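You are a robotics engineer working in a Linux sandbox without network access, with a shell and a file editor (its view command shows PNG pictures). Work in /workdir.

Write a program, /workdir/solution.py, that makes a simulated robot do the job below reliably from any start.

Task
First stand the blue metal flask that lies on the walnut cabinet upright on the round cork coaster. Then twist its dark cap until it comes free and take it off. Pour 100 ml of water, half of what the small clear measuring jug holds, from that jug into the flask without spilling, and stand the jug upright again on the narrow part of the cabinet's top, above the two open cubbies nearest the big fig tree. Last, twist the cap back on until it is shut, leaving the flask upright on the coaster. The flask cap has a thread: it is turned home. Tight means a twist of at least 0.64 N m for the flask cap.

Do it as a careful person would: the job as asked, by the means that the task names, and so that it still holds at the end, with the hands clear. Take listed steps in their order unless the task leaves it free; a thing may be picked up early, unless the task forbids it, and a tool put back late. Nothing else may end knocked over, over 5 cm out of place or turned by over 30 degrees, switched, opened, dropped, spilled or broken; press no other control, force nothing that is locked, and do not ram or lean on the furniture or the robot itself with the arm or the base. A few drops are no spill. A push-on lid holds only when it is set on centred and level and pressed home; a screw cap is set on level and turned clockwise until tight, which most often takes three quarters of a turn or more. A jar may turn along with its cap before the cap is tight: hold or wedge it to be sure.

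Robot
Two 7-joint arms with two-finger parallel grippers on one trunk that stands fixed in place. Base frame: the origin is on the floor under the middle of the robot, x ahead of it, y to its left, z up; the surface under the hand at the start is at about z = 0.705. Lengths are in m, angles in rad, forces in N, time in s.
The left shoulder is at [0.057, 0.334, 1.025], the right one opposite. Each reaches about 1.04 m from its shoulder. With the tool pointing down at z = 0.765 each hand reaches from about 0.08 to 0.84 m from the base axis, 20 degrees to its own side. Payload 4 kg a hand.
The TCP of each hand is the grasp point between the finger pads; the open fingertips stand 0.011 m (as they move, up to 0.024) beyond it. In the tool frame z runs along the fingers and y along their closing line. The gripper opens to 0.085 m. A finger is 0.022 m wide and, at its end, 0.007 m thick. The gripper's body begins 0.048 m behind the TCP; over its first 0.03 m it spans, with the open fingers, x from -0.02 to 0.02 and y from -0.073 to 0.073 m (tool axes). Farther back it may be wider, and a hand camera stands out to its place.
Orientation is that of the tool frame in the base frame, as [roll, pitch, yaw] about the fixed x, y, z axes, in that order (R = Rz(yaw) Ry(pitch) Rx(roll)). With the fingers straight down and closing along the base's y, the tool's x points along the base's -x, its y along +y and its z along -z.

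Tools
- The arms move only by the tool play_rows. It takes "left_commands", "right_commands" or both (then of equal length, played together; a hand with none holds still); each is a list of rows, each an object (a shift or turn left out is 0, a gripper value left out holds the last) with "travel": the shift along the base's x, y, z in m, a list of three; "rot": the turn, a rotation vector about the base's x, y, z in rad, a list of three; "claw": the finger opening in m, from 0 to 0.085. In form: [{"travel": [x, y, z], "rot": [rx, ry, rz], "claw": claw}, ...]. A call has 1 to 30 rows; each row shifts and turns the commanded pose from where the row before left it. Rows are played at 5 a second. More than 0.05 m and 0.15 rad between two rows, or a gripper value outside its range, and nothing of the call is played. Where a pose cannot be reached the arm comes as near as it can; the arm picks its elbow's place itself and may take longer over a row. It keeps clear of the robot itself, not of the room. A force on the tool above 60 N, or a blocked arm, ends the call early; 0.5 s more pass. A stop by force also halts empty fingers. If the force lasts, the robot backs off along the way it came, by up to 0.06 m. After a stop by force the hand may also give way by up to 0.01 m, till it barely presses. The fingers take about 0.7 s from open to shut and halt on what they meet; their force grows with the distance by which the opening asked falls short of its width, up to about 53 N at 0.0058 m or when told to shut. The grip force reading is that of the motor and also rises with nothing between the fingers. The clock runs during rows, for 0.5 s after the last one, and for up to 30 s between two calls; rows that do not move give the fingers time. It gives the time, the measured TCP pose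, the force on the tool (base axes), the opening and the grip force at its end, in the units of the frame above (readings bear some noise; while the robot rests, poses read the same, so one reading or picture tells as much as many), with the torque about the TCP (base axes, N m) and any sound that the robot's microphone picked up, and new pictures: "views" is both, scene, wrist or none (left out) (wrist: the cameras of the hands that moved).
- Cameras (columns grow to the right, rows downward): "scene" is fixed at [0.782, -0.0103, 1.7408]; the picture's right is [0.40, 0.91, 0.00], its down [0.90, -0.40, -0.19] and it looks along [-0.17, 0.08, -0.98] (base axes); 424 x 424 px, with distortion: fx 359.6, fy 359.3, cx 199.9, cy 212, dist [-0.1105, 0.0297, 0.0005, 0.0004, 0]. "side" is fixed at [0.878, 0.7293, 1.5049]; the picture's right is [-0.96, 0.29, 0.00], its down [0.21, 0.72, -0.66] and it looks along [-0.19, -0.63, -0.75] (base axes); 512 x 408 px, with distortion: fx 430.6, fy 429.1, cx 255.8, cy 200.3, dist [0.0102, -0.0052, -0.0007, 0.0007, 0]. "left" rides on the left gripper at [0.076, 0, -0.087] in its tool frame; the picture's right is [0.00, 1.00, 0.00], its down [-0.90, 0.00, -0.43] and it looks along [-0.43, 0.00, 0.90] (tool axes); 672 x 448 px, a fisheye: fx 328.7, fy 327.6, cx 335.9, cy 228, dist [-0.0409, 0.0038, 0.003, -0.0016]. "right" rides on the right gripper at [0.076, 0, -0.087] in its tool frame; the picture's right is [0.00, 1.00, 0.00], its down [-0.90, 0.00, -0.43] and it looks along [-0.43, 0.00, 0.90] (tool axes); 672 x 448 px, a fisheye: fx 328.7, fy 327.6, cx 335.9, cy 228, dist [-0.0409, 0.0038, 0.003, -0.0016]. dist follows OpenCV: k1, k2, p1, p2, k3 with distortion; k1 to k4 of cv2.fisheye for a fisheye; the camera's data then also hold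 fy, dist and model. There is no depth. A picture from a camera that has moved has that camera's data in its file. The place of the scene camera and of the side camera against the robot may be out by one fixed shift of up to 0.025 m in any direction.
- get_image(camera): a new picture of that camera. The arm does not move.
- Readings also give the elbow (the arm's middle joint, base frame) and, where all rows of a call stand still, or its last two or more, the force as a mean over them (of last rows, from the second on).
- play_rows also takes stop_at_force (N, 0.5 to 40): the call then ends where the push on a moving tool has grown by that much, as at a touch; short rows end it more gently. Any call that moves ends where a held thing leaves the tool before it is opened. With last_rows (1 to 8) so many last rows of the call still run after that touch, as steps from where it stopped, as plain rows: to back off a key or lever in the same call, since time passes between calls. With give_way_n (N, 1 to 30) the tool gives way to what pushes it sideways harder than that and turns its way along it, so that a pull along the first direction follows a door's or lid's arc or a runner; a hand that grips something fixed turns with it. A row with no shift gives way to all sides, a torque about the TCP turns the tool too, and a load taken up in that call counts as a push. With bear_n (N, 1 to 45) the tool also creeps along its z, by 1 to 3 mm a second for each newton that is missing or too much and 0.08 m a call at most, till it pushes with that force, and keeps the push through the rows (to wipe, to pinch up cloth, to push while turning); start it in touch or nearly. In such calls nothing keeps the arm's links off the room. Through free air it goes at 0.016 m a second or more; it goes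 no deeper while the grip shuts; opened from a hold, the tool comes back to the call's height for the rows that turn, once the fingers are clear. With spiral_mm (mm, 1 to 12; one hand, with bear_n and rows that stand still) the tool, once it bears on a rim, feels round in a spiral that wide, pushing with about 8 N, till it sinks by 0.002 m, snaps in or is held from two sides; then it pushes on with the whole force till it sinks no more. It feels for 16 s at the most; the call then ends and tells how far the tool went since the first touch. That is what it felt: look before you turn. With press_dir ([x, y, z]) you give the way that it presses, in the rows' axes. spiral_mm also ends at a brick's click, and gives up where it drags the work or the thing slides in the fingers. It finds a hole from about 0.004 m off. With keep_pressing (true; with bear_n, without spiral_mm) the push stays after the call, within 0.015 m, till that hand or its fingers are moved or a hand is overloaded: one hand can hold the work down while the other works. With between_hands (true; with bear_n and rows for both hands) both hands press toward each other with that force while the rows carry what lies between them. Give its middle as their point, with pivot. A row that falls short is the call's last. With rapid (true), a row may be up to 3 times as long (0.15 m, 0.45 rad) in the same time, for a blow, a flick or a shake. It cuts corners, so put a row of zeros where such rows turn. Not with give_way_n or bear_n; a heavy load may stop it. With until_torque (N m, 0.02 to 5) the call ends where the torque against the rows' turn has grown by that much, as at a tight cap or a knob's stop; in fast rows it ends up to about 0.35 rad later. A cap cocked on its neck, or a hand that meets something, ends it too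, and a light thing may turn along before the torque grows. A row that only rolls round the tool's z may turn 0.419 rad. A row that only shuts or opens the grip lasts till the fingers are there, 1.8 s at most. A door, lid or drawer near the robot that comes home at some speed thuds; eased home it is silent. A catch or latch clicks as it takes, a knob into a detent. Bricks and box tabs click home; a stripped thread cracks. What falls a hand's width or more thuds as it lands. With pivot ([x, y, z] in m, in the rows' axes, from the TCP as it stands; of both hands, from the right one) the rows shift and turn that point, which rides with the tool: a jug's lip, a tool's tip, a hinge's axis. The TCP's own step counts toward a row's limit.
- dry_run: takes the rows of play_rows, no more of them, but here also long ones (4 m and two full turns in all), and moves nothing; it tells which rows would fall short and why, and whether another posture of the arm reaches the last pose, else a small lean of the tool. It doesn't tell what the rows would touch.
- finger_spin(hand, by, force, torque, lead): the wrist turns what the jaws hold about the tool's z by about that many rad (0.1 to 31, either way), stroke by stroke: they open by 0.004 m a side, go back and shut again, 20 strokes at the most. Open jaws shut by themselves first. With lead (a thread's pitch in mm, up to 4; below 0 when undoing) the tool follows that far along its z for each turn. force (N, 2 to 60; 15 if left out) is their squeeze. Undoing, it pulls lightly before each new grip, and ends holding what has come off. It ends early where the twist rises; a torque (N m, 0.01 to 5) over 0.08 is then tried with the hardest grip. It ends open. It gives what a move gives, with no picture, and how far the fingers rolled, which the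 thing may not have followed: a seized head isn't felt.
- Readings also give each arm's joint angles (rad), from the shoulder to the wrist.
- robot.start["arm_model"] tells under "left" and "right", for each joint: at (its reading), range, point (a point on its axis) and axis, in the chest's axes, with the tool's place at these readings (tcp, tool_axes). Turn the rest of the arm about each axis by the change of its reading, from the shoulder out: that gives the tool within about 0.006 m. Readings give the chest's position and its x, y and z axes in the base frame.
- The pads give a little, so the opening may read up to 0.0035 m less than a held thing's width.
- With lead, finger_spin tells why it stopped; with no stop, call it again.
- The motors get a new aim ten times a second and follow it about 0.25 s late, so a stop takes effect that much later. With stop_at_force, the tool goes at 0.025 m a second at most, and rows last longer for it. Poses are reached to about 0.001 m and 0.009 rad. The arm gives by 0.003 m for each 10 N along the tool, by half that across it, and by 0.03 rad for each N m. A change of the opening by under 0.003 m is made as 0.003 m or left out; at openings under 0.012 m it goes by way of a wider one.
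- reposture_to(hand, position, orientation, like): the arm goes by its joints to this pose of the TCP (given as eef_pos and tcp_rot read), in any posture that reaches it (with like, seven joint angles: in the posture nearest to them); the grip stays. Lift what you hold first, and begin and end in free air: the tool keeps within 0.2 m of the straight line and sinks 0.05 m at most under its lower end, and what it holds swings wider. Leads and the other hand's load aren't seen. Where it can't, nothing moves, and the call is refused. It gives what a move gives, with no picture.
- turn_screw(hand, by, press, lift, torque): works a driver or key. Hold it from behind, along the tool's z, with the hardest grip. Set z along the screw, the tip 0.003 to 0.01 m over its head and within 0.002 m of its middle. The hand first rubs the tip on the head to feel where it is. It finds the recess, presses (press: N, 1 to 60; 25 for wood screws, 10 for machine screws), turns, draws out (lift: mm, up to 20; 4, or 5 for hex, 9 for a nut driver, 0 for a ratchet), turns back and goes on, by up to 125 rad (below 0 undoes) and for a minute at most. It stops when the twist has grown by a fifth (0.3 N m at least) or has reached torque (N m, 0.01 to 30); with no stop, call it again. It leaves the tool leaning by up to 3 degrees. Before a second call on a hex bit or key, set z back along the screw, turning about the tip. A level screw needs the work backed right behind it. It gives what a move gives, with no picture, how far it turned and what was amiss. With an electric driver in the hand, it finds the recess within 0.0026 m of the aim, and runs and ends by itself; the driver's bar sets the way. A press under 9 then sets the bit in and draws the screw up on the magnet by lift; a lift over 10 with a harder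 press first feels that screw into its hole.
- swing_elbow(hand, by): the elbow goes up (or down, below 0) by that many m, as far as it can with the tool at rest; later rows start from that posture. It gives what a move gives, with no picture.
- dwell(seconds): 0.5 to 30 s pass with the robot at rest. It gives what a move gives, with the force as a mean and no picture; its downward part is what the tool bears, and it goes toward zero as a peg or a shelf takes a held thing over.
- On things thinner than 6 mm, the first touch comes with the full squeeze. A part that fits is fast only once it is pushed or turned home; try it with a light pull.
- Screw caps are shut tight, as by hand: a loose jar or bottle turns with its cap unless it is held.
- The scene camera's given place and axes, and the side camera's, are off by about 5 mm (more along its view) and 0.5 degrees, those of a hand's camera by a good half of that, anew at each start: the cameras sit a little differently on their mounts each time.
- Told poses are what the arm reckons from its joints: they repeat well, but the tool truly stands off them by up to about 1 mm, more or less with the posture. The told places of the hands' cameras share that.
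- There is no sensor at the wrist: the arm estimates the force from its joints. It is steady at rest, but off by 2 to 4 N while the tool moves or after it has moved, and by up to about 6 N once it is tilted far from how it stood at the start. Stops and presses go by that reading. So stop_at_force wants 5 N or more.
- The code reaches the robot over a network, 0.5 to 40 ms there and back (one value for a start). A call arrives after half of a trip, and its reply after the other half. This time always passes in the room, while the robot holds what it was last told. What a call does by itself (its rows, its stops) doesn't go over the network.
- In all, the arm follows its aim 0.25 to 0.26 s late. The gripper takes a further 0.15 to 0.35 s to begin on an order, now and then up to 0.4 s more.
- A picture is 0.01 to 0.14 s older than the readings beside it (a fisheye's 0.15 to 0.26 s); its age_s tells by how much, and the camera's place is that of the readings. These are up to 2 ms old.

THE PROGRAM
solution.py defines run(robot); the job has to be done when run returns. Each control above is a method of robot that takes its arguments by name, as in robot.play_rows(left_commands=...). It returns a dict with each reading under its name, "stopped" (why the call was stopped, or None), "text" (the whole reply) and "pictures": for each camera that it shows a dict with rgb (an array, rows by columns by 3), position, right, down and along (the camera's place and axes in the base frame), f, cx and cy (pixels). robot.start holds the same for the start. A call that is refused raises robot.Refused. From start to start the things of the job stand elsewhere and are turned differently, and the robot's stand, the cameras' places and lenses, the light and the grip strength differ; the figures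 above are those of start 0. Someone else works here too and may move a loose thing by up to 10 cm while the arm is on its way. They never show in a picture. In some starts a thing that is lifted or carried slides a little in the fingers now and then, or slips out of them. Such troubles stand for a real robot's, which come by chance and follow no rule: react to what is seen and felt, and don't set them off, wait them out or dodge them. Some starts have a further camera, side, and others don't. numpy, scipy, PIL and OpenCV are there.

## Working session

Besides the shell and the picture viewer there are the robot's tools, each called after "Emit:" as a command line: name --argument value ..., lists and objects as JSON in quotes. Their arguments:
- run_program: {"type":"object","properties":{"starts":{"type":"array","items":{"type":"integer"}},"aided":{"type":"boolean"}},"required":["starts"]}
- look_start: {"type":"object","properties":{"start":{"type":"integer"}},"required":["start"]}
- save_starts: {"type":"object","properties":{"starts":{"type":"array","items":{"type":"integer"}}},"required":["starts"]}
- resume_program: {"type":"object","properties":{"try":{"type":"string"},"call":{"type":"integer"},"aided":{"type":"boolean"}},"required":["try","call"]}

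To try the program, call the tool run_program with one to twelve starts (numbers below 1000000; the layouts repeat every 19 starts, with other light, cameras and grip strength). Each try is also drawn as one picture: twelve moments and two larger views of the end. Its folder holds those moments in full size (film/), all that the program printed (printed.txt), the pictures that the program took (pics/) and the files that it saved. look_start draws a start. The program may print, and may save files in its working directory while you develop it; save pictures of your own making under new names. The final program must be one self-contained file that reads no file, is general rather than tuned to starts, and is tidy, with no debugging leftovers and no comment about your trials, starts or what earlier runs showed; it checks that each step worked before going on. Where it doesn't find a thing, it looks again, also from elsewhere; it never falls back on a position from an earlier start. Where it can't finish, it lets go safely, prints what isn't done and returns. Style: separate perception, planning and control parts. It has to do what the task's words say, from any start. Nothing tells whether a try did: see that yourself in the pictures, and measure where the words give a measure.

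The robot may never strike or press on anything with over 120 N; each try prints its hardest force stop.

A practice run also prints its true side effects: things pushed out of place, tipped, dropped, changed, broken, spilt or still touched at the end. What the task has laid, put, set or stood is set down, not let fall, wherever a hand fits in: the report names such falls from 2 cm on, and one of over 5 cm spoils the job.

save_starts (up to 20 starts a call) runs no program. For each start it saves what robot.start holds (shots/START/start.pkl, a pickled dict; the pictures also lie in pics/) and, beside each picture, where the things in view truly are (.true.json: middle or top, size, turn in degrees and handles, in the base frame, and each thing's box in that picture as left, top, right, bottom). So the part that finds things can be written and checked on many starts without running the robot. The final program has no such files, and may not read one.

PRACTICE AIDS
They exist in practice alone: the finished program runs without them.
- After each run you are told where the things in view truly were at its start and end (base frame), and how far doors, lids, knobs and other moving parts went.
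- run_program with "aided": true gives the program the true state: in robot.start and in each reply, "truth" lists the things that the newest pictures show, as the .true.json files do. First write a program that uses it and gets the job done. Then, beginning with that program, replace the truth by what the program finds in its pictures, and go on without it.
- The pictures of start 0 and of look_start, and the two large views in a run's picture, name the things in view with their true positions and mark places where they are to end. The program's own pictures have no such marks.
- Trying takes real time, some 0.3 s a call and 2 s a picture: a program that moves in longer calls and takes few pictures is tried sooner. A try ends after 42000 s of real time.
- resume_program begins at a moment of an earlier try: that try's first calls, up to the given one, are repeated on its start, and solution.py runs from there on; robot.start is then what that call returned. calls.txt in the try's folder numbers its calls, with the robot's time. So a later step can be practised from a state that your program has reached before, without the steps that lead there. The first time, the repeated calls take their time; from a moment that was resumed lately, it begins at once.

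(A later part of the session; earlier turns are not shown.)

```bash
cd /workdir && cat src/35_moves.py src/40_control.py
```

```text
# ----------------------------------------------------------------------------------------------
# Planning: grips, and the routes for each part of the job
# ----------------------------------------------------------------------------------------------

class Grip:
    """How a hand takes a thing: the tool's pose in the thing's frame, the opening before, and the width held."""

    def __init__(self, thing, tool, opening, width, cost=0.0, from_above=False):
        self.thing, self.tool, self.opening, self.width = thing, tool, opening, width
        self.cost, self.from_above = cost, from_above

    @property
    def load(self):
        return moved_balls(inverse(self.tool), SHAPES[self.thing])

    def before(self, T):
        return shifted(T, 0.07 * UP) if self.from_above else backed(T, 0.10)

    def slid_to(self, tool):
        return Grip(self.thing, tool, self.opening, self.width, self.cost, self.from_above)


def spread(step, limit):
    """Angles about zero, the smallest first."""
    return rad(sorted(range(-limit, limit + 1, step), key=abs))


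def round_grips(thing, height, pitches):
    return [Grip(thing, pose(height * UP, facing(0, rad(pitch))), FULL_OPEN, 2 * FLASK_R, 0.1 * rank)
            for rank, pitch in enumerate(pitches)]


def handle_grip(yaw, pitch, height, opening, width, cost):
    return Grip("jug", backed(pose((HANDLE_X, 0, height), facing(rad(yaw), rad(pitch))), 0.006), opening, width, cost)


def rim_grip(angle, side, pitch):
    on_wall = pose((jug_radius(0.128), 0, 0.134), turn(y=rad(5)) @ facing(side * np.pi / 2, rad(pitch)))
    return Grip("jug", pose(R=turn(z=rad(angle))) @ on_wall, 0.04, 0.007, 0.3 + (60 - pitch) / 50, from_above=True)


STAND_GRIPS = round_grips("flask", 0.14, (20, 30, 10, 40, 0))
HOLD_GRIPS = round_grips("flask", 0.06, (12, 22, 32))
CAP_GRIPS = round_grips("cap", CAP_H - 0.0185, (30, 20, 45, 10, 60))
POUR_GRIPS = [handle_grip(yaw, pitch, 0.085, 0.032, 0.010, 0.1 * rank)
              for rank, pitch in enumerate((20, 10, 30)) for yaw in (-90, 90)]
JUG_GRIPS = ([handle_grip(0, pitch, 0.10, 0.05, 0.021, 0.0) for pitch in (30, 15, 50)] + POUR_GRIPS
             + [rim_grip(sign * angle, side, pitch) for pitch in (60, 50, 75) for angle in range(50, 151, 20)
                for sign in (1, -1) for side in (1, -1)])

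POUR_READY, POUR_STEEPEST = rad(55), rad(82)


def cap_seat(flask):
    return flask @ pose((FLASK_H - CAP_H) * UP)


def pouring_pose(flask, azimuth, tilt):
    """The jug at this tilt: its lip closes in on the mouth, and stays over it once water can run."""
    tilts = (0, rad(40), POUR_READY)
    short, above = np.interp(tilt, tilts, (0.075, 0.035, 0.008)), np.interp(tilt, tilts, (0.045, 0.035, 0.020))
    R = turn(z=azimuth) @ turn(y=tilt)
    return pose(flask[:3, 3] + (MOUTH_H + above) * UP - short * level(azimuth) - R @ JUG_LIP, R)


class Planner:
    """Routes for one arm in a given world, past the given bodies of the other arm."""

    def __init__(self, chain, world, bodies=None):
        self.chain, self.world, self.bodies = chain, world, bodies

    def room(self, **changes):
        return Room(self.world.but(**changes), self.bodies)

    def heading(self, point):
        return bearing(point - self.chain.shoulder)

    def feasible(self, *legs):
        return Route(legs).rate(self.chain)

    def reach(self, grip, place):
        T = place @ grip.tool
        return Leg([grip.before(T), T], self.room(**{grip.thing: place}), grip.opening,
                   hand_room=self.room(**{grip.thing: None}))

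    def leave(self, grip, place):
        return self.reach(grip, place).reversed()

    def carry(self, grip, places, aloft=False):
        """A thing that stands right at the wall may be lifted along it."""
        room, load_room, cabinet = self.room(**{grip.thing: None}), self.room(**{grip.thing: None}), self.world.cabinet
        from_top = places[0][2, 3] < TOP_Z + 0.04 and len(places) > 1
        if from_top:
            shape = moved_balls(places[0], SHAPES[grip.thing])
            load_room.wall = max(room.wall, ((shape[:, :3] - cabinet.origin) @ cabinet.back + shape[:, 3]).max() + 0.013)
        return Leg([P @ grip.tool for P in places], room, grip.width, grip.load, None, load_room, aloft, from_top)

    def upright_ways(self, A, B):
        """Places of a thing on its way from A to B: straight, by a detour toward the arm, or over everything."""
        low = max(A[2, 3], B[2, 3], TOP_Z + 0.05)
        off_wall = -0.01 * self.world.cabinet.back * (A[2, 3] < TOP_Z + 0.02)
        a, b = shifted(at_height(A, low), off_wall), at_height(B, low)
        middle = between(a, b, [0.5])[0]
        yield 0.0, [A, a, b, B]
        for detour in (0.10, 0.20):
            yield detour, [A, a, shifted(middle, -detour * level(self.heading(middle[:3, 3]))), b, B]
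        yield 0.4, [A, a, at_height(a, TOP_Z + 0.28), at_height(B, TOP_Z + 0.28), B]

    def turned_places(self, grip, foot, step, limit):
        """Upright places at this foot, by how far they turn the hand from the arm's own heading."""
        for offset in spread(step, limit):
            yield abs(offset), standing(foot, self.heading(foot) + offset - bearing(grip.tool[:3, 2]))

    def looks(self, target, distance, dips, outward, opening, load):
        """Poses whose camera looks at the target from this distance, about this steeply."""
        rolls = (0, np.pi) if load is None else (0,)
        for offset, (rank, dip), roll in itertools.product(spread(20, 40), enumerate(rad(dips)), rolls):
            R = facing(self.heading(target) + self.chain.inward * outward + offset, dip - np.cos(roll) * CAMERA_DIP, roll)
            T = pose(target - R @ (CAMERA_AT + distance * CAMERA_ALONG), R)
            yield Route([Leg([T], self.room(), opening, load)], (0.3 + 2 * outward) * abs(offset) + 0.2 * rank)

    def stand_ups(self, grip, start):
        """Legs that take the held flask from wherever it is onto the coaster, and the hand away from it."""
        T = start @ grip.tool
        for (turned, goal), height, long_way in itertools.product(
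                self.turned_places(grip, self.world.coaster, 15, 45), (0.25, 0.33), (False, True)):
            swing = sweep(at_height(T, TOP_Z + height), at_height(goal @ grip.tool, TOP_Z + height), long_way)
            places = [key @ inverse(grip.tool) for key in swing]
            yield Route([self.carry(grip, [start, places[0]]), self.carry(grip, places, aloft=True),
                         self.carry(grip, [places[-1], goal]), self.leave(grip, goal)],
                        grip.cost + 0.3 * turned, grip=grip, goal=goal)

    def flask_moves(self):
        """Take the flask, lying or standing, and stand it on the coaster."""
        flask = self.world.flask
        lying = lean(flask) > rad(45)
        for grip in STAND_GRIPS:
            for place in [flask] if lying else [P for _, P in self.turned_places(grip, flask[:3, 3], 20, 40)]:
                take = self.reach(grip, place)
                if self.feasible(take):
                    for route in best_routes(self.chain, (r.after(take) for r in self.stand_ups(grip, place)), enough=3):
                        yield route

    def holds(self, station=None):
        """Take the standing flask low on its body; with a station, also carry it there."""
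        for grip in HOLD_GRIPS:
            for turned, place in self.turned_places(grip, self.world.flask[:3, 3], 15, 60):
                take = self.reach(grip, place)
                if station is None:
                    yield Route([take], grip.cost + 0.2 * turned, grip=grip, place=place, goal=place)
                elif self.feasible(take):
                    yield from (r.after(take, place=place) for r in self.puts(grip, place, [station], False))

    def twists(self, grips):
        """Strokes about the flask's axis from one turn of the hand to another, and the cap's way off its seat."""
        flask, bare = self.world.flask, self.room(flask=None)
        opened = self.room(capped=False)
        heading = self.heading(flask[:3, 3])
        for width, grip, middle in itertools.product(rad([90, 70, 50, 35, 25]), grips, spread(10, 60)):
            yaws = heading + middle + width * np.linspace(-0.5, 0.5, 5)
            keys = [cap_seat(standing(flask[:3, 3], yaw)) @ grip.tool for yaw in yaws]
            lifted = [shifted(key, 0.05 * UP) for key in keys[::-1]]
            away = shifted(lifted[-1], -0.10 * level(yaws[0]))
            yield Route([Leg([grip.before(keys[0])] + keys, self.room(), FULL_OPEN, hand_room=bare),
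                         Leg([keys[-1], lifted[0]], opened, grip.width, grip.load, bare, bare),
                         Leg([*lifted, away], opened, grip.width, grip.load)],
                        grip.cost + (np.pi / 2 - width) + 0.2 * abs(middle), 0.25, grip=grip, yaws=(yaws[0], yaws[-1]))

    def tilt(self, grip, azimuth):
        places = [pouring_pose(self.world.flask, azimuth, tilt) for tilt in (0, rad(40), POUR_READY, POUR_STEEPEST)]
        return Leg([P @ grip.tool for P in places], self.room(jug=None), grip.width, grip.load,
                   load_room=self.room(jug=None, flask=None))

    def tilts(self, grip, start):
        """Bring the held jug to the flask and tip it."""
        for turned, place in self.turned_places(grip, self.world.flask[:3, 3], 12, 72):
            azimuth = bearing(place[:3, 0])
            tilt = self.tilt(grip, azimuth)
            if self.feasible(tilt):
                for detour, way in self.upright_ways(start, pouring_pose(self.world.flask, azimuth, 0)):
                    yield Route([self.carry(grip, way), tilt], grip.cost + detour + 0.1 * turned,
                                grip=grip, azimuth=azimuth)

    def pours(self):
        """Take the jug where it stands and pour from it."""
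        for grip in POUR_GRIPS:
            take = self.reach(grip, self.world.jug)
            if self.feasible(take):
                yield from best_routes(self.chain, (r.after(take) for r in self.tilts(grip, self.world.jug)), enough=4)

    def puts(self, grip, start, goals, leave=True):
        """Stand the held thing on one of these goals: whole poses, or spots where any turn will do."""
        for rank, spot in enumerate(goals):
            for turned, goal in [(0.0, spot)] if spot.ndim == 2 else self.turned_places(grip, spot, 15, 60):
                end = self.leave(grip, goal)
                if self.feasible(self.carry(grip, [goal]), end):
                    for detour, way in self.upright_ways(start, goal):
                        yield Route([self.carry(grip, way)] + [end] * leave,
                                    grip.cost + detour + 0.2 * turned + 0.03 * rank, grip=grip, goal=goal)

    def free_spots(self, thing, margin, narrow_only=False):
        """Spots on the top where this thing would stand well clear of all else."""
        spots = self.world.cabinet.spots(margin, narrow_only)
        radius = JUG_RIM_R if thing == "jug" else FLASK_R
        gaps = self.room(**{thing: None}).clearance((spots + 0.03 * UP)[:, None], radius, False)
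        return spots[(gaps > 0.04) & (np.linalg.norm(spots - self.world.coaster, axis=1) > COASTER_R + radius + 0.05)]

    def stagings(self, pourer):
        """Move the jug to a place and a turn from which the pourer can take it by the handle and pour."""
        jug = self.world.jug
        takes = best_routes(self.chain, (Route([self.reach(g, jug)], g.cost, grip=g) for g in JUG_GRIPS), enough=12)
        handy = pourer.chain.shoulder + 0.68 * level(pourer.heading(self.world.coaster) - pourer.chain.inward * rad(22))
        spots = sorted(self.free_spots("jug", 0.085), key=lambda spot: np.linalg.norm((spot - handy)[:2]))
        for foot, side in itertools.product(spots[:40:4], POUR_GRIPS[:2]):
            for turned, goal in pourer.turned_places(side, foot, 25, 75):
                moves = (Route([take.legs[0], self.carry(take.grip, way), self.leave(take.grip, goal)],
                               take.cost + detour + 0.2 * turned, grip=take.grip, goal=goal)
                         for take in takes[:6] if self.feasible(self.leave(take.grip, goal))
                         for detour, way in self.upright_ways(jug, goal))
                for move in best_routes(self.chain, moves, enough=3)[:1]:
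                    pour = next(Planner(pourer.chain, pourer.world.but(jug=goal), pourer.bodies).pours(), None)
                    if pour:
                        move.score += pour.score
                        yield move

    def outlets(self, q, T, opening, load):
        """Straight ways from a pose into freer air: where each ends, and the posture there."""
        yield T, q
        for back, up in ((0.03, 0.12), (0.12, 0.08), (0.10, 0.22)):
            end = shifted(T, up * UP - back * level(self.heading(T[:3, 3])))
            way = Route([Leg([T, end], self.room(), opening, load, escape=True)])
            if way.rate(self.chain, q):
                yield end, way.postures[-1]

    def transit(self, q, T, route, opening, load):
        """A way from the posture q and pose T to the route's start: poses, then postures (or none), then poses."""
        room = self.room()
        pairs = list(itertools.product(self.outlets(q, T, opening, load), self.outlets(route.postures[0], route.start, opening, load)))
        pairs.sort(key=lambda pair: gap(T, pair[0][0])[0] + gap(route.start, pair[1][0])[0])
        for long_way, ((A, _), (B, _)) in itertools.product((False, True), pairs):
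            keys = [T, *sweep(A, B, long_way), route.start]
            whole = Route([Leg(keys, room, opening, load, escape=True), *route.legs], route.cost)
            if whole.rate(self.chain, q) and whole.score > route.score - 0.7:
                return keys, None, None
        for lift, ((A, a), (B, b)) in itertools.product((0.0, 0.3), pairs):
            raised = lift * np.eye(7)[1]
            stops = [a, a - raised, b - raised, b] if lift else [a, b]
            tools, joints, _ = self.chain.forward(np.concatenate([np.linspace(*ends, 25) for ends in zip(stops, stops[1:])]))
            leg, arm_gaps = Leg([], room, opening, load), room.arm_clearance(joints)
            needed = np.clip(min(leg.tool_clearance(tools[[0, -1]]), *arm_gaps[[0, -1]]) - 0.008, 0.02, 0.045)
            if min(leg.tool_clearance(tools), arm_gaps.min()) > needed:
                return [T, A], stops, [B, route.start]
        return None
# ----------------------------------------------------------------------------------------------
# Control: moving the arms and checking that they got there
# ----------------------------------------------------------------------------------------------

class Trouble(Exception):
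    """A step did not work."""


class Lost(Trouble):
    """The held thing is no longer in the hand."""


# Paces: the largest shift (m) and turn (rad) of one row.
FREE, LOADED, LEVEL, NEAR, CREEP = (0.045, 0.14), (0.03, 0.12), (0.02, 0.08), (0.012, 0.06), (0.003, 0.03)


def paced(keys, pace):
    """Poses for rows through the keys, easing in and out of each bend."""
    poses, run = [], [keys[0]]
    for A, B, C in zip(keys, keys[1:], [*keys[2:], None]):
        run.append(B)
        if C is None or np.linalg.norm(B[:3, 3] - A[:3, 3] - (C[:3, 3] - B[:3, 3])) > 0.005:
            ends = np.cumsum([0] + [max(np.divide(gap(*pair), pace)) + 1e-9 for pair in zip(run, run[1:])])
            if ends[-1] > 0.02:
                weights = np.minimum(1, 0.4 * (1 + np.arange(int(np.ceil(ends[-1] + 1.6)))))
                weights = np.minimum(weights, weights[::-1])
                for s in np.cumsum(weights) / weights.sum() * ends[-1]:
                    i = min(np.searchsorted(ends, s), len(ends) - 1) - 1
                    poses.extend(between(run[i], run[i + 1], [(s - ends[i]) / (ends[i + 1] - ends[i])]))
            run = [B]
    return poses


class Arm:
    """One arm: its readings, the pose it was last told, and what it holds."""

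    def __init__(self, robot, hand, arms):
        self.robot, self.hand, self.arms = robot, hand, arms
        self.chain = Chain(robot.start, hand)
        self.read(robot.start)
        self.aim, self.grip = self.pose, None

    def read(self, reply):
        def reading(name):
            return np.array(reply[f"{self.hand}_{name}"], float)
        self.pose = pose(reading("eef_pos"), Rotation.from_euler("xyz", reading("tcp_rot")).as_matrix())
        self.q, self.force, self.moment = reading("joint angles"), reading("force"), reading("moment")
        self.opening = float(reading("opening"))

    def call(self, control, **arguments):
        reply = getattr(self.robot, control)(**arguments)
        for arm in self.arms.values():
            arm.read(reply)
        return reply["stopped"]

    @property
    def load(self):
        return self.grip and self.grip.load

    @property
    def held(self):
        """Pose of the held thing."""
        return self.pose @ inverse(self.grip.tool)

    def holds(self, grip):
        return 0.6 * grip.width - 0.002 < self.opening < grip.width + 0.007

    def play(self, poses, **options):
        """One row to each pose; tells why the robot stopped, if it did."""
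        for k in range(0, len(poses), 30):
            part = [self.aim, *poses[k:k + 30]]
            rows = [{"travel": (B[:3, 3] - A[:3, 3]).tolist(), "rot": rotation_between(A, B).tolist()}
                    for A, B in zip(part, part[1:])]
            stopped = self.call("play_rows", **{self.hand + "_commands": rows}, **options)
            self.aim = self.pose if stopped else part[-1]
            if self.grip and not self.holds(self.grip):
                thing, self.grip = self.grip.thing, None
                raise Lost(f"the {thing} slipped out of the {self.hand} hand")
            if stopped:
                return stopped
        return None

    def move(self, keys, pace):
        """Goes through the keys and makes sure of the last."""
        stopped = self.play(paced([self.aim, *keys], pace))
        distance, angle = gap(self.pose, keys[-1])
        if not stopped and (distance > 0.004 or angle > 0.04) and distance < 0.04:
            self.aim = self.pose
            stopped = self.play(paced([self.aim, keys[-1]], NEAR))
            distance, angle = gap(self.pose, keys[-1])
        if stopped or distance > 0.008 or angle > 0.06:
            self.aim = self.pose
            raise Trouble(f"the {self.hand} hand did not get where it should: {stopped or 'out of reach'}")

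    def reposture(self, stops, goal):
        """Goes by the joints through these postures, in pieces short enough to keep to the checked path."""
        postures = [q for a, b in zip(stops, stops[1:])
                    for q in np.linspace(a, b, 2 + int(np.abs(b - a).max() / 1.6))[1:]]
        for q, T in zip(postures, [*self.chain.forward(np.array(postures))[0][:-1], goal]):
            try:
                stopped = self.call("reposture_to", hand=self.hand, position=T[:3, 3].tolist(), like=q.tolist(),
                                    orientation=Rotation.from_matrix(T[:3, :3]).as_euler("xyz").tolist())
            except self.robot.Refused as refusal:
                stopped = str(refusal)
            self.aim = self.pose if stopped else T
            if stopped:
                raise Trouble(f"the {self.hand} arm could not change its posture: {stopped}")

    def claw(self, opening):
        if abs(opening - self.opening) > 0.002:
            self.call("play_rows", **{self.hand + "_commands": [{"claw": opening}]})

    def close(self, grip):
        """Shuts the fingers; True if they hold something of the right width."""
        self.claw(0.0)
        self.grip = grip if self.holds(grip) else None
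        return self.grip is not None

    def release(self):
        grip, self.grip = self.grip, None
        self.claw(grip.opening)

    def wait(self, seconds):
        self.call("dwell", seconds=seconds)

    def strokes(self, foot, grip, yaws, rise, pace):
        """Rows that turn the hand about an upright axis from one yaw to another, rising on the way."""
        count = max(2, int(np.ceil(abs(yaws[1] - yaws[0]) / pace)))
        return [cap_seat(standing(foot + f * rise * UP, yaws[0] + f * (yaws[1] - yaws[0]))) @ grip.tool
                for f in np.arange(1, count + 1) / count]
```

```bash
cd /workdir && cat src/50_job.py dev/aided.py
```

```text
# ----------------------------------------------------------------------------------------------
# The job
# ----------------------------------------------------------------------------------------------

POUR_ML = 100.0
LEAD = 0.004 / (2 * np.pi)
TIGHT_NM = 1.1


def best(routes, count=6):
    return max(itertools.islice(routes, count), key=lambda route: route.score, default=None)


class Job:
    def __init__(self, robot):
        self.robot, self.arms = robot, {}
        self.arms.update({hand: Arm(robot, hand, self.arms) for hand in HANDS})
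        self.eyes = Eyes(robot, self.arms)
        self.world = self.worker = self.twister = None
        self.undone = ["stand the flask on the coaster", "take off its cap", "pour 100 ml into it",
                       "stand the jug on the narrow top", "shut the flask"]

    def run(self):
        self.survey()
        self.share_out()
        for step in (self.stand_flask, self.open_flask, self.pour, self.put_jug_away, self.shut_flask):
            self.attempt(step)
            self.undone.pop(0)

    def attempt(self, step, tries=3):
        for left in reversed(range(tries)):
            try:
                return step()
            except Trouble as trouble:
                print(f"{step.__name__}: {trouble}")
                if not left:
                    raise

    # Moving about and looking

    def partner(self, arm):
        return self.arms[other(arm.hand)]

    def planner(self, arm, past_partner=False):
        """Plans leave out the other arm, which makes way, unless it is at work or they are to go past it."""
        partner = self.partner(arm)
        if not past_partner and not (partner.grip and partner.grip.thing != "cap"):
            return Planner(arm.chain, self.world)
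        carried = partner.load if partner.grip and partner.grip.thing != "flask" else None
        return Planner(arm.chain, self.world, arm_bodies(partner.chain, partner.q, partner.opening, carried))

    def make_way(self, arm, route):
        """Sends the other arm aside if this arm's route comes near it."""
        partner = self.partner(arm)
        if partner.grip and partner.grip.thing != "cap":
            return
        swept = arm_bodies(arm.chain, route.postures[::3], FULL_OPEN, route.legs[-1].load)
        own = arm_bodies(partner.chain, partner.q, partner.opening, partner.load)
        if (np.linalg.norm(own[:, None, :3] - swept[:, :3], axis=2) - own[:, 3:] - swept[:, 3]).min() < 0.06:
            self.stand_by(partner, swept)

    def travel(self, arm, routes, make_way=True):
        """Goes to the start of the first of these routes to which there is a way."""
        for route in routes:
            if make_way:
                self.make_way(arm, route)
            way = self.planner(arm, True).transit(arm.q, arm.aim, route, arm.opening, arm.load)
            if way:
                (out, postures, back), pace = way, LOADED if arm.grip else FREE
                arm.move(out, pace)
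                if postures:
                    arm.reposture(postures, back[0])
                    arm.move(back, pace)
                return route
        raise Trouble(f"the {arm.hand} hand finds no way")

    def look_at(self, arm, target, distances, dips, outward=0.0, keep_off=None):
        planner = self.planner(arm, True)
        if keep_off is not None:
            planner.bodies = np.concatenate([planner.bodies, keep_off + [0, 0, 0, 0.05]])
        looks = itertools.chain(*(planner.looks(target, d, dips, outward, arm.opening, arm.load) for d in distances))
        self.travel(arm, best_routes(arm.chain, looks, near=arm.q, enough=10), False)

    def stand_by(self, arm, keep_off=None):
        """Takes a hand out of the way, to where its camera sees the coaster and what stands on it."""
        reach = np.linalg.norm(self.world.coaster[:2] - arm.chain.shoulder[:2])
        distances = max(0.5, reach - 0.5) + np.array([0, 0.12, 0.25, 0.4])
        self.look_at(arm, self.world.coaster, distances, (48, 38, 58, 28), rad(45), keep_off)

    def refresh(self, thing, *arms):
        """Finds a thing anew: with these hands' cameras, else with all cameras, else from other places."""
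        cameras = [arm.hand for arm in arms]
        found = self.eyes.locate(thing, self.world, cameras) if cameras else None
        free = [arm for arm in self.arms.values() if not (arm.grip and arm.grip.thing != "cap")]
        for arm, left in [(None, 0), *itertools.product(free, (-0.2, 0.1, -0.45))]:
            if found is not None:
                break
            if arm:
                try:
                    self.look_at(arm, self.world.cabinet.point(0, left), (0.45, 0.6), (60, 45))
                except Trouble:
                    continue
            found = self.eyes.locate(thing, self.world, self.eyes.cameras)
        if found is None:
            raise Trouble(f"the {thing} is not to be seen")
        setattr(self.world, thing, found)
        return found

    def take(self, arm, thing, plan):
        """Goes to a thing, looks again whether it is still there, and grips it; plan() offers the routes."""
        for _ in range(5):
            routes = plan()
            if not routes:
                raise Trouble(f"the {arm.hand} hand cannot reach the {thing}")
            route = self.travel(arm, routes)
            arm.claw(route.grip.opening)
            before = getattr(self.world, thing)
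            now = self.refresh(thing, arm)
            distance, angle = gap(before, now)
            if distance > 0.015 or angle > rad(10):
                continue
            T = now @ inverse(before) @ route.legs[0].keys[-1]
            arm.move([route.grip.before(T), T], NEAR)
            if arm.close(route.grip):
                setattr(self.world, thing, None)
                return route
            arm.claw(route.grip.opening)
            arm.move([route.grip.before(T)], NEAR)
        raise Trouble(f"the {thing} could not be gripped")

    def onward(self, arm, routes, what):
        """The best of these routes from the posture that the arm is in."""
        route = best(best_routes(arm.chain, routes, arm.q))
        if route is None:
            raise Trouble(f"there is no way to {what}")
        self.make_way(arm, route)
        return route

    def track(self, arm):
        """Measures how the held thing sits in the fingers."""
        seen = self.eyes.track(arm.grip.thing, self.world, arm)
        if seen is not None:
            arm.grip = arm.grip.slid_to(inverse(seen) @ arm.pose)
        return seen is not None

    def set_down(self, arm, goal, release=True):
        """Lowers the held thing, which hangs over its goal, until the top bears it."""
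        self.track(arm)
        T = goal @ arm.grip.tool
        arm.move([shifted(T, 0.03 * UP), shifted(T, 0.008 * UP)], NEAR)
        arm.play(paced([arm.aim, shifted(T, -0.001 * UP)], CREEP))
        setattr(self.world, arm.grip.thing, goal if arm.grip.thing == "jug" else standing(goal[:3, 3]))
        if release:
            self.let_go(arm)

    def let_go(self, arm):
        grip = arm.grip
        arm.release()
        arm.move([grip.before(arm.aim)], NEAR)

    def carry_to(self, arm, route, release=True):
        """Follows a route whose first leg carries the held thing upright to its goal."""
        arm.move(route.legs[0].keys[1:-1], LEVEL)
        self.set_down(arm, route.goal, release)

    # Survey, and who does what

    def survey(self):
        self.world = World(self.eyes.cabinet())
        for thing in ("coaster", "flask", "jug"):
            found = self.eyes.locate(thing, self.world, None)
            setattr(self.world, thing, found)
        for thing in ("coaster", "flask", "jug"):
            if getattr(self.world, thing) is None:
                self.refresh(thing)
        jug = self.world.jug[:3, 3]
        arm = min(self.arms.values(), key=lambda a: np.linalg.norm(a.chain.shoulder - jug))
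        self.look_at(arm, jug + 0.08 * UP, (0.30, 0.38), (65, 55, 45))
        self.refresh("jug", arm)

    def twist_plans(self, world, worker, grips=CAP_GRIPS, elsewhere=True):
        """Ways for one hand to hold the flask, on the coaster if possible, each with the other hand's strokes."""
        holding, chain = Planner(worker.chain, world), self.partner(worker).chain
        stations = [None]
        if elsewhere:
            spots = holding.free_spots("flask", 0.07)
            spans = [np.linalg.norm((spots - c.shoulder)[:, :2], axis=1) for c in (worker.chain, chain)]
            stations += list(spots[np.argsort(np.maximum(*np.abs(np.array(spans) - 0.7)))[:8]])
        for station in stations:
            plans = []
            for hold in best_routes(worker.chain, holding.holds(station), near=worker.q, enough=5):
                bodies = arm_bodies(worker.chain, hold.postures[-1], hold.grip.width)
                twist = best(best_routes(chain, Planner(chain, world.but(flask=hold.goal), bodies).twists(grips), enough=4))
                if twist:
                    hold.score += twist.score
                    plans.append(hold)
            if plans:
                return sorted(plans, key=lambda hold: -hold.score)
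        return []

    def share_out(self):
        """Picks the worker, who holds the flask and pours, and clears the jug away first if that is needed."""
        stood = self.world.but(flask=standing(self.world.coaster))
        middle = self.world.coaster + self.world.jug[:3, 3]
        arms = sorted(self.arms.values(), key=lambda arm: np.linalg.norm(arm.chain.shoulder - middle / 2))
        for elsewhere, worker in itertools.product((False, True), arms):
            self.worker, self.twister = worker, self.partner(worker)
            pourer = Planner(worker.chain, stood.but(capped=False))
            if self.twist_plans(stood, worker, elsewhere=elsewhere) and (best(pourer.pours(), 1) or best(pourer.stagings(pourer), 1)):
                return
            for arm in arms:
                for move in itertools.islice(Planner(arm.chain, self.world).stagings(pourer), 3):
                    if self.twist_plans(stood.but(jug=move.goal), worker, elsewhere=elsewhere):
                        return self.attempt(lambda: self.stage_jug(arm, pourer))
        raise Trouble("the things are out of reach")

    def stage_jug(self, arm, pourer):
        """Stands the jug where the worker can take it by the handle and pour."""
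        def plan():
            return sorted(itertools.islice(self.planner(arm).stagings(pourer), 3), key=lambda route: -route.score)
        if not arm.grip:
            goal = self.take(arm, "jug", plan).goal
        self.carry_to(arm, self.onward(arm, self.planner(arm).puts(arm.grip, arm.held, [goal]), "move the jug"))

    # The steps

    def on_coaster(self):
        flask = self.world.flask
        return lean(flask) < rad(5) and np.linalg.norm((flask[:3, 3] - self.world.coaster)[:2]) < 0.012

    def stand_flask(self):
        options = [(best(Planner(arm.chain, self.world).flask_moves()), arm) for arm in self.arms.values()]
        options = [(route.score + 0.5 * (arm is self.twister), arm) for route, arm in options if route]
        if not options:
            raise Trouble("the flask is out of reach")
        arm = max(options, key=lambda option: option[0])[1]
        self.stand_by(self.partner(arm))
        self.take(arm, "flask", lambda: sorted(itertools.islice(self.planner(arm).flask_moves(), 6), key=lambda r: -r.score))
        route = self.onward(arm, self.planner(arm).stand_ups(arm.grip, arm.held), "the coaster")
        arm.move([key for leg in route.legs[:2] for key in leg.keys[1:]], LOADED)
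        coaster = self.refresh("coaster", self.partner(arm))
        route = self.onward(arm, self.planner(arm).puts(arm.grip, arm.held, [coaster]), "the coaster")
        self.carry_to(arm, route)
        self.refresh("flask", arm)
        if not self.on_coaster():
            raise Trouble("the flask does not stand on the coaster")

    def hold_flask(self, grips):
        """The worker grips the flask, and takes it to where the twister can work if that is not the coaster."""
        worker = self.worker
        route = self.take(worker, "flask", lambda: self.twist_plans(self.world, worker, grips))
        if len(route.legs) > 1:
            onward = self.planner(worker).puts(worker.grip, worker.held, [route.goal], False)
            self.carry_to(worker, self.onward(worker, onward, "where both hands reach"), release=False)
        self.world.flask = standing(worker.held[:3, 3])

    def leave_flask(self):
        """The worker lets go of the flask on the coaster."""
        worker = self.worker
        if np.linalg.norm((self.world.flask[:3, 3] - self.world.coaster)[:2]) > 0.015:
            self.world.flask = None
            coaster = self.refresh("coaster", self.twister)
            self.carry_to(worker, self.onward(worker, self.planner(worker).puts(worker.grip, worker.held, [coaster]), "the coaster"))
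        else:
            self.let_go(worker)
        self.refresh("flask", worker)

    def twist_routes(self, grips):
        return best_routes(self.twister.chain, self.planner(self.twister).twists(grips), near=self.twister.q)

    def cap_is_loose(self):
        """Pulls the cap a little: the other hand feels whether the flask comes along."""
        twister, worker = self.twister, self.worker
        rest, height, force = twister.aim, worker.pose[2, 3], twister.force[2]
        twister.play(paced([rest, shifted(rest, 0.007 * UP)], CREEP))
        print("pull", worker.pose[2, 3] - height, twister.force[2] - force, twister.pose[2, 3] - twister.aim[2, 3])
        if worker.pose[2, 3] - height < 0.0008 and twister.force[2] - force > -5:
            return True
        twister.play(paced([twister.aim, rest], CREEP))
        return False

    def open_flask(self):
        twister = self.twister
        self.stand_by(twister)
        self.hold_flask(CAP_GRIPS)
        route = self.travel(twister, self.twist_routes(CAP_GRIPS))
        foot = self.refresh("flask", twister)[:3, 3]
        grip, (low, high), self.turned, tested = route.grip, route.yaws, 0.0, rad(90)
        twister.claw(FULL_OPEN)
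        T = cap_seat(standing(foot, low)) @ grip.tool
        twister.move([grip.before(T), T], NEAR)
        while True:
            if self.turned > 8 * np.pi or not twister.close(grip):
                raise Trouble("the cap does not come off")
            rise = LEAD * (high - low)
            twister.play(twister.strokes(foot, grip, (low, high), rise, 0.13))
            self.turned += high - low
            foot = foot + rise * UP
            if self.turned - tested > rad(65):
                tested = self.turned
                if self.cap_is_loose():
                    break
            twister.release()
            twister.play(twister.strokes(foot, grip, (high, low), 0.0, 0.14))
        print("turned", np.degrees(self.turned))
        self.world.capped = False
        twister.move([shifted(twister.aim, 0.045 * UP)], NEAR)
        twister.play(twister.strokes(foot + 0.05 * UP, grip, (high, low), 0.0, 0.14))
        twister.move([shifted(twister.aim, -0.10 * level(low))], LOADED)
        self.eyes.locate("flask", self.world, [twister.hand])
        self.track(twister)
        self.stand_by(twister)
        self.leave_flask()

    def pour(self):
        worker = self.worker
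        self.refresh("jug")
        for _ in range(2):
            if not best(self.planner(worker).pours(), 1):
                self.stage_jug(worker, self.planner(worker))
        def plan():
            return sorted(self.planner(worker).pours(), key=lambda route: -route.score)
        self.take(worker, "jug", plan)
        worker.move([shifted(worker.aim, 0.03 * UP - 0.005 * self.world.cabinet.back)], NEAR)
        self.track(worker)
        route = self.onward(worker, self.planner(worker).tilts(worker.grip, worker.held), "pour")
        worker.move(route.legs[0].keys[1:], LEVEL)
        flask = self.refresh("flask", self.twister)
        self.track(worker)
        self.tip(flask, route.azimuth)

    def tip(self, flask, azimuth):
        worker = self.worker
        def keys(*tilts):
            return [pouring_pose(flask, azimuth, rad(tilt)) @ worker.grip.tool for tilt in tilts]
        worker.move(keys(0, 20, 40, 50), LEVEL)
        self.track(worker)
        worker.move(keys(40, 20, 0), LEVEL)

    def put_jug_away(self):
        worker, cabinet = self.worker, self.world.cabinet
        planner = self.planner(worker)
        spots = sorted(planner.free_spots("jug", 0.085, True), key=lambda spot: np.linalg.norm(spot - cabinet.point(-0.02, 0.08)))
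        routes = best_routes(worker.chain, planner.puts(worker.grip, worker.held, spots), worker.q, enough=20)
        def leaves_room(route):
            return self.twist_plans(self.world.but(jug=route.goal, capped=True), worker, [self.twister.grip], False)
        route = next(filter(leaves_room, routes[::3]), best(routes))
        if route is None:
            raise Trouble("there is no place for the jug")
        self.make_way(worker, route)
        self.carry_to(worker, route)
        self.refresh("jug", worker)

    def shut_flask(self):
        twister = self.twister
        self.track(twister)
        self.hold_flask([twister.grip])
        route = self.travel(twister, [route.reversed() for route in self.twist_routes([twister.grip])])
        foot = self.refresh("flask", twister)[:3, 3]
        self.track(twister)
        grip, (low, high) = twister.grip, route.yaws
        foot = foot + LEAD * self.turned * UP
        T = cap_seat(standing(foot, high)) @ grip.tool
        twister.move([cap_seat(standing(foot + 0.04 * UP, low)) @ grip.tool], LEVEL)
        twister.play(twister.strokes(foot + 0.04 * UP, grip, (low, high), 0.0, 0.14))
        twister.move([shifted(T, 0.022 * UP)], NEAR)
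        stopped = twister.play(paced([twister.aim, shifted(T, -0.002 * UP)], CREEP), stop_at_force=10)
        print("set on", stopped, twister.force, twister.pose[2, 3] - T[2, 3])
        self.world.capped = True
        turned = 0.0
        while True:
            drop = LEAD * (high - low)
            m0, w0 = twister.moment[2], self.worker.moment[2]
            stopped = twister.play(twister.strokes(foot - 0.001 * UP, grip, (high, low), -drop, 0.08), until_torque=TIGHT_NM)
            yaw = bearing(twister.pose[:3, 2])
            turned += wrap(high - yaw)
            print("stroke", stopped, np.degrees(turned), twister.moment[2] - m0, self.worker.moment[2] - w0, twister.force)
            foot = foot - drop * UP * (turned < self.turned)
            twister.release()
            if stopped or turned > 6 * np.pi:
                break
            twister.play(twister.strokes(foot, grip, (low, high), 0.0, 0.14))
            if not twister.close(grip):
                raise Trouble("the cap is not on the flask")
        twister.play(twister.strokes(foot, grip, (yaw, low), 0.0, 0.14))
        twister.move([grip.before(twister.aim)], NEAR)
        self.stand_by(twister)
        self.leave_flask()
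        self.stand_by(self.worker)


def run(robot):
    job = Job(robot)
    try:
        job.run()
    except Trouble as trouble:
        print(f"Stopped: {trouble}. Not done: {'; '.join(job.undone)}.")
# ---- development only: truth in place of perception, and a log of views ----
import pickle, time as _time
DEV_LOG=[]
class Spy:
    def __init__(s, robot):
        s.r=robot; s.start=robot.start; s.Refused=robot.Refused; s.truth={}; s.t=0; s.n=0; s.note(robot.start); s.prev={}
    def note(s, rep):
        if isinstance(rep.get('truth'),list):
            for t in rep['truth']: s.truth[t['name']]=t
        s.t=rep.get('time_s',s.t)
    def __getattr__(s, name):
        f=getattr(s.r,name)
        def call(**kw):
            rep=f(**kw); s.note(rep); s.n+=1
            if name!='get_image':
                h=kw.get('hand') or ('left' if 'left_commands' in kw else 'right')
                rows=kw.get(h+'_commands',[])
                ch=''
                for k,t in s.truth.items():
                    if 'centre' in t:
                        v=(tuple(t['centre']),t.get('yaw',0),t.get('tilt',0))
                        if s.prev.get(k)!=v: ch+=' %s%s y%.0f t%d'%(k.split()[-1],t['centre'],v[1],v[2])
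                        s.prev[k]=v
                print('  #%d t%.1f %s %s n%d %s o%.4f F%s M%s%s%s q%s |%s'%(s.n,s.t,name[:4],h[0],len(rows),rep[h+'_eef_pos'],rep[h+'_opening'],rep[h+'_force'],rep[h+'_moment'],' STOP '+str(rep['stopped']) if rep['stopped'] else '',''.join(' SOUND '+str(rep[k]) for k in rep if 'sound' in k),np.round(rep[h+'_joint angles'],2).tolist(),ch))
            return rep
        return call
def true_pose(T, thing, world=None):
    if thing=='coaster': return np.array([*T['coaster']['centre'][:2],TOP_Z+COASTER_H])
    if thing=='jug':
        t=T['measuring jug']; y=rad(t['yaw']+180); return standing(np.array([*t['centre'][:2],t['foot_top_z'][0] if t['foot_top_z'][0]>0.708 else TOP_Z])+0.0145*level(y),y)
    F=T['vacuum flask']; c=np.array(F['centre'])
    if F['tilt']>45:
        a=np.array(T['flask cap']['centre'])-c; a[2]=0; a=unit(a); return pose(c-0.1015*a,np.column_stack([-UP,np.cross(a,-UP),a]))
    z=c[2]-0.1015
    return standing([c[0],c[1],TOP_Z+COASTER_H if abs(z-0.711)<0.0025 else TOP_Z if abs(z-TOP_Z)<0.0025 else z])
class Eyes:
    def __init__(s, robot, arms): s.robot,s.arms=robot,arms; s.cameras=list(robot.start['pictures']); s.log('start',None,robot.start['pictures'])
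    def log(s, tag, guess, pics, hand=None):
        if not isinstance(pics,dict): pics={c:s.robot.get_image(camera=c)['pictures'].get(c) for c in pics}
        if not any(p is not None for p in pics.values()): return
        k=len(DEV_LOG); DEV_LOG.append(tag); print('  look',k,tag,list(pics))
        with open('look%03d.pkl'%k,'wb') as f:
            pickle.dump(dict(tag=tag,guess=guess,hand=hand,truth=dict(s.robot.truth),t=s.robot.t,pics={c:dict(p,rgb=cv2.imencode('.png',p['rgb'])[1]) for c,p in pics.items()},
                arms={h:dict(pose=a.pose,q=a.q,opening=a.opening,grip=a.grip and (a.grip.thing,a.grip.tool)) for h,a in s.arms.items()}),f)
    def cabinet(s):
        T=s.robot.truth; t=T['narrow walnut top']; o=np.array(t['top']); u=level(rad(t['yaw']+90))
        if u@o<0: u=-u
        return Cabinet(o,u,[(*(o+0.01*u-0.6*np.cross(UP,u))[:2],0.11,0.76)])
    def locate(s, thing, world, cameras):
        if cameras: s.log('locate '+thing,getattr(world,thing),cameras)
        return true_pose(s.robot.truth,thing)
    def track(s, thing, world, arm):
        s.log('track '+thing,arm.held,[arm.hand] if thing=='cap' else list(HANDS),arm.hand)
        return None
_run=run
def run(robot):
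    t0=_time.time()
    try: _run(Spy(robot))
    finally: print('real %.0f s'%(_time.time()-t0))
```

```bash
cd /workdir && cat dev/mock.py dev/mocks.sh dev/cam.py dev/data.py tile.py crop.py lst.py
```

```text
"""kinematic stand-in for the robot, to try the job's logic offline"""
import sys,io,contextlib,time,traceback; sys.path.insert(0,'/workdir/dev')
from data import shot
for f in ('src/00_head','src/10_geometry','src/30_plan','src/35_moves','src/40_control','src/50_job','dev/aided'): exec(compile(open(f'/workdir/{f}.py').read(),f'/workdir/{f}.py','exec'))
class Refused(Exception): pass
class Mock:
    Refused=Refused
    def __init__(s,k,rnd=None):
        d,T,o,u,v=shot(k); s.T=T; s.ch={h:Chain(d,h) for h in HANDS}; s.t=0
        s.q={h:np.array(d[h+'_joint angles']) for h in HANDS}; s.aim={h:s.fk(h) for h in HANDS}; s.op={h:0.085 for h in HANDS}; s.held={h:None for h in HANDS}
        s.P={'flask':true_pose(T,'flask'),'jug':true_pose(T,'jug')}; s.C=true_pose(T,'coaster'); s.screw=0.0
        if rnd is not None:
            cab=Cabinet(o,u)
            while True:
                C=cab.point(rnd.uniform(-0.137,0.11),rnd.uniform(-0.3,-0.1)); J=cab.point(rnd.uniform(-0.12,0.12),rnd.uniform(-0.34,-0.18)); y=rnd.uniform(-np.pi,np.pi)
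                H=J-0.1*level(y)
                if np.linalg.norm(C-J)>0.14 and np.linalg.norm(C-H)>0.075 and (H-o)@u<0.18 and (J+0.071*level(y)-o)@u<0.19: break
            s.C=C+COASTER_H*UP; s.P['jug']=standing(J,y)
        s.P['cap']=cap_seat(s.P['flask']); s.start=dict(d,**s.reply()); s.start['pictures']={c:None for c in d['pictures']}
    def fk(s,h): return s.ch[h].forward(s.q[h][None])[0][0]
    def reply(s,stopped=None):
        r=dict(stopped=stopped,time_s=s.t,pictures={})
        for h in HANDS:
            T=s.fk(h); r.update({h+'_eef_pos':T[:3,3].round(4).tolist(),h+'_tcp_rot':Rotation.from_matrix(T[:3,:3]).as_euler('xyz').tolist(),h+'_joint angles':s.q[h].tolist(),h+'_opening':s.op[h],h+'_moment':[0,0,0],
               h+'_force':[0,0,-8 if s.held[h] and s.held[h][0]=='cap' and s.screw<rad(500) and (T@s.held[h][1])[2,3]-s.P['cap'][2,3]>0.004 else 0]})
        F,J=s.P['flask'],s.P['jug']; jc=apply(J,(-0.0145,0,0.0725))
        r['truth']=[dict(name='vacuum flask',centre=apply(F,(0,0,0.1015)).round(4).tolist(),yaw=0,tilt=np.degrees(lean(F))),dict(name='flask cap',centre=apply(s.P['cap'],(0,0,0.02)).round(4).tolist(),yaw=0,tilt=0),
            dict(name='coaster',centre=s.C.tolist(),yaw=0,tilt=0),dict(name='measuring jug',centre=jc.round(4).tolist(),yaw=np.degrees(bearing(-J[:3,0])),tilt=np.degrees(lean(J)),foot_top_z=[J[2,3],0]),s.T['narrow walnut top']]
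        return r
    def carry(s,h):
        if s.held[h]:
            n,G=s.held[h]; new=s.fk(h)@G
            if n=='cap' and np.linalg.norm(new[:3,3]-cap_seat(s.P['flask'])[:3,3])<0.012:
                d=wrap(bearing(new[:3,0])-bearing(s.P['cap'][:3,0])); s.screw=min(s.screw+d,rad(520))
                if s.screw<rad(500): new=pose(cap_seat(s.P['flask'])[:3,3]+LEAD*s.screw*UP,new[:3,:3])
            if n=='flask' and s.screw<rad(500): s.P['cap']=new@inverse(s.P['flask'])@s.P['cap']
            s.P[n]=new
    def play_rows(s,left_commands=None,right_commands=None,until_torque=None,**kw):
        h='left' if left_commands else 'right'; rows=left_commands or right_commands; assert len(rows)<=30
        for r in rows:
            tr,ro=np.array(r.get('travel',[0,0,0.])),np.array(r.get('rot',[0,0,0.])); assert np.linalg.norm(tr)<=0.05 and np.linalg.norm(ro)<=0.15,r
            s.aim[h]=pose(s.aim[h][:3,3]+tr,turn(*ro)@s.aim[h][:3,:3]); s.q[h]=s.ch[h].solve(s.q[h][None],s.aim[h],4)[0][0]; s.t+=0.2; s.carry(h)
            if until_torque and s.screw<0: s.aim[h]=s.fk(h); return s.reply('torque')
            if 'claw' in r:
                s.t+=1; s.op[h]=r['claw']; T=s.fk(h); p=T[:3,3]
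                if r['claw']>0: s.held[h]=None; continue
                c,f,j=(apply(inverse(s.P[n]),p) for n in ('cap','flask','jug'))
                n,w=('cap',0.065) if np.hypot(*c[:2])<0.02 and 0<c[2]<0.04 else ('flask',0.065) if np.hypot(*f[:2])<0.02 and 0<f[2]<0.18 else ('jug',0.0072) if abs(np.hypot(*j[:2])-0.057)<0.008 else ('jug',0.01 if abs(T[:3,1]@s.P['jug'][:3,0])>0.7 else 0.021) if abs(j[0]+0.095)<0.012 and abs(j[1])<0.012 else (None,0)
                s.op[h]=w; s.held[h]=n and (n,inverse(T)@s.P[n])
        s.t+=0.5; return s.reply()
    def reposture_to(s,hand,position,orientation,like):
        T=pose(position,Rotation.from_euler('xyz',orientation).as_matrix()); q,miss,_=s.ch[hand].solve(np.array([like]),T,6); assert miss[0]<2e-3
        s.q[hand]=q[0]; s.aim[hand]=T; s.t+=4; s.carry(hand); return s.reply()
    def dwell(s,seconds): s.t+=seconds; return s.reply()
    def get_image(s,camera): return s.reply()
if __name__=='__main__':
    for a in sys.argv[1:]:
        if a=='-v': continue
        k=int(a); m=Mock(k%19,np.random.default_rng(k) if k>=19 else None); out=io.StringIO(); t0=time.time()
        with contextlib.redirect_stdout(out):
            try: run(m)
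            except Exception: print(traceback.format_exc())
        L=out.getvalue().splitlines()
        if '-v' in sys.argv: print('\n'.join(l[:170] for l in L))
        print(k,'sim %.0f real %.0f repo %d'%(m.t,time.time()-t0,sum(' repo ' in l for l in L)),[l for l in L if not l.startswith(('  #','pull','stroke','set on','real','turned'))],flush=True)
#!/bin/bash
# mocks.sh from to
export OMP_NUM_THREADS=1 OPENBLAS_NUM_THREADS=1; cd /workdir
python3 dev/mock.py $(seq $1 2 $2) > /tmp/s1.txt 2>&1 &
python3 dev/mock.py $(seq $(($1+1)) 2 $2) > /tmp/s2.txt 2>&1; wait
cat /tmp/s1.txt /tmp/s2.txt | sort -n | cut -c1-${3:-330}
import numpy as np, json, cv2
def load(path):
    d=json.load(open(path[:-4]+'.json'))
    for k in ('position','right','down','along','dist'): d[k]=np.array(d[k],float)
    d['rgb']=cv2.imread(path)[...,::-1].copy()
    return d
def project(c,P):
    P=np.asarray(P,float); d=P-c['position']
    x=d@c['right']; y=d@c['down']; z=d@c['along']; k=c['dist']
    if c['model']=='fisheye':
        r=np.hypot(x,y); th=np.arctan2(r,z); t2=th*th
        s=th*(1+t2*(k[0]+t2*(k[1]+t2*(k[2]+t2*k[3]))))/np.maximum(r,1e-12)
        u,v=x*s,y*s
    else:
        a,b=x/z,y/z; r2=a*a+b*b; g=1+r2*(k[0]+r2*(k[1]+r2*k[4]))
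        u=a*g+2*k[2]*a*b+k[3]*(r2+2*a*a); v=b*g+k[2]*(r2+2*b*b)+2*k[3]*a*b
    return np.stack([c['cx']+c['f']*u,c['cy']+c['fy']*v],-1)
def ray(c,uv):
    uv=np.asarray(uv,float); u=(uv[...,0]-c['cx'])/c['f']; v=(uv[...,1]-c['cy'])/c['fy']; k=c['dist']
    if c['model']=='fisheye':
        rd=np.hypot(u,v); th=rd.copy()
        for _ in range(12):
            t2=th*th; th=rd/(1+t2*(k[0]+t2*(k[1]+t2*(k[2]+t2*k[3]))))
        s=np.sin(th)/np.maximum(rd,1e-12); d=np.stack([u*s,v*s,np.cos(th)],-1)
    else:
        a,b=u.copy(),v.copy()
        for _ in range(12):
            r2=a*a+b*b; g=1+r2*(k[0]+r2*(k[1]+r2*k[4]))
            a,b=(u-2*k[2]*a*b-k[3]*(r2+2*a*a))/g,(v-k[2]*(r2+2*b*b)-2*k[3]*a*b)/g
        d=np.stack([a,b,np.ones_like(a)],-1); d/=np.linalg.norm(d,axis=-1,keepdims=True)
    return d@np.array([c['right'],c['down'],c['along']])
def hit(c,uv,p0,n):
    r=ray(c,uv); t=((np.asarray(p0)-c['position'])@n)/(r@n); return c['position']+r*t[...,None]
def ortho(c,o,ex,ey,w,h,res):
    """picture of the plane o + a*ex + b*ey, a in w, b in h (top row = h[1])"""
    a=np.arange(w[0],w[1],res); b=np.arange(h[1],h[0],-res)
    P=np.asarray(o)+a[None,:,None]*np.asarray(ex)+b[:,None,None]*np.asarray(ey)
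    uv=project(c,P).astype(np.float32)
    return cv2.remap(c['rgb'],uv[...,0],uv[...,1],cv2.INTER_CUBIC)
def gridded(im,w,h,res,step=0.01,gain=2.0):
    im=np.clip(im.astype(float)*gain,0,255).astype(np.uint8)[...,::-1].copy()
    for a in np.arange(np.ceil(w[0]/step)*step,w[1],step):
        x=int(round((a-w[0])/res)); cv2.line(im,(x,0),(x,8),(0,255,255)); cv2.putText(im,'%d'%round(a*1000),(x-10,20),0,0.35,(0,255,255))
        for b in np.arange(np.ceil(h[0]/step)*step,h[1],step):
            y=int(round((h[1]-b)/res)); cv2.circle(im,(x,y),1,(0,255,255),-1)
    for b in np.arange(np.ceil(h[0]/step)*step,h[1],step):
        y=int(round((h[1]-b)/res)); cv2.putText(im,'%d'%round(b*1000),(2,y+3),0,0.35,(0,255,255))
    return im
import pickle, json, glob, numpy as np
def shot(s):
    d=pickle.load(open(f'/workdir/shots/{s}/start.pkl','rb')); T={}
    for f in glob.glob(f'/workdir/shots/{s}/pics/*.true.json'):
        for t in json.load(open(f))['things']: T[t['name']]=t
    F=T['vacuum flask']; yaw=np.radians(F['yaw']-96); u=np.array([np.cos(yaw),np.sin(yaw),0]); v=np.array([-u[1],u[0],0])
    o=np.array(F['centre'])+0.047*u-0.0135*v; o[2]=0.705
    T.setdefault('narrow walnut top',dict(name='narrow walnut top',top=o.tolist(),yaw=np.degrees(yaw)-90))
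    a=np.radians(F['yaw']+90); T.setdefault('flask cap',dict(name='flask cap',centre=(np.array(F['centre'])+0.0995*np.array([np.cos(a),np.sin(a),0])).tolist(),yaw=F['yaw'],tilt=90))
    return d,T,o,u,v
import sys, cv2, numpy as np
# tile.py out ncol scale files...
out=sys.argv[1]; ncol=int(sys.argv[2]); sc=float(sys.argv[3]); ims=[]
for f in sys.argv[4:]:
    im=cv2.imread(f); im=(255*(im/255.)**0.7).astype(np.uint8); im=cv2.resize(im,None,fx=sc,fy=sc,interpolation=cv2.INTER_AREA if sc<1 else cv2.INTER_CUBIC)
    p=f.split('/'); cv2.putText(im,(p[1] if len(p)>2 else '')+' '+p[-1][:-4],(5,14),0,0.45,(0,255,255),1); ims.append(im)
H=max(i.shape[0] for i in ims);W=max(i.shape[1] for i in ims)
ims=[cv2.copyMakeBorder(i,0,H-i.shape[0],0,W-i.shape[1],0) for i in ims]
while len(ims)%ncol: ims.append(ims[0]*0)
cv2.imwrite(out,np.vstack([np.hstack(ims[i:i+ncol]) for i in range(0,len(ims),ncol)]))
import sys, cv2, numpy as np
# crop.py out ncol scale x0 y0 x1 y1 files...
out=sys.argv[1]; ncol=int(sys.argv[2]); sc=float(sys.argv[3]); x0,y0,x1,y1=map(int,sys.argv[4:8]); ims=[]
for f in sys.argv[8:]:
    im=cv2.imread(f)[y0:y1,x0:x1]; im=(255*(im/255.)**0.7).astype(np.uint8); im=cv2.resize(im,None,fx=sc,fy=sc,interpolation=cv2.INTER_CUBIC)
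    p=f.split('/'); cv2.putText(im,(p[1] if len(p)>2 else '')+' '+p[-1][:-4],(5,14),0,0.45,(0,255,255),1); ims.append(im)
while len(ims)%ncol: ims.append(ims[0]*0)
cv2.imwrite(out,np.vstack([np.hstack(ims[i:i+ncol]) for i in range(0,len(ims),ncol)]))
import pickle, json, glob, sys
import numpy as np
for s in map(int, sys.argv[1:]):
    d=pickle.load(open(f'shots/{s}/start.pkl','rb'))
    T={}
    for f in glob.glob(f'shots/{s}/pics/*.true.json'):
        for t in json.load(open(f))['things']: T[t['name']]=t
    print('==',s, list(d['pictures']), d['left_eef_pos'], d['right_eef_pos'], d['chest position'])
    for n,t in sorted(T.items()):
        print('   ',n, t.get('centre',t.get('top')), t['size'], t['yaw'], t.get('tilt'), t.get('handles',''))
```

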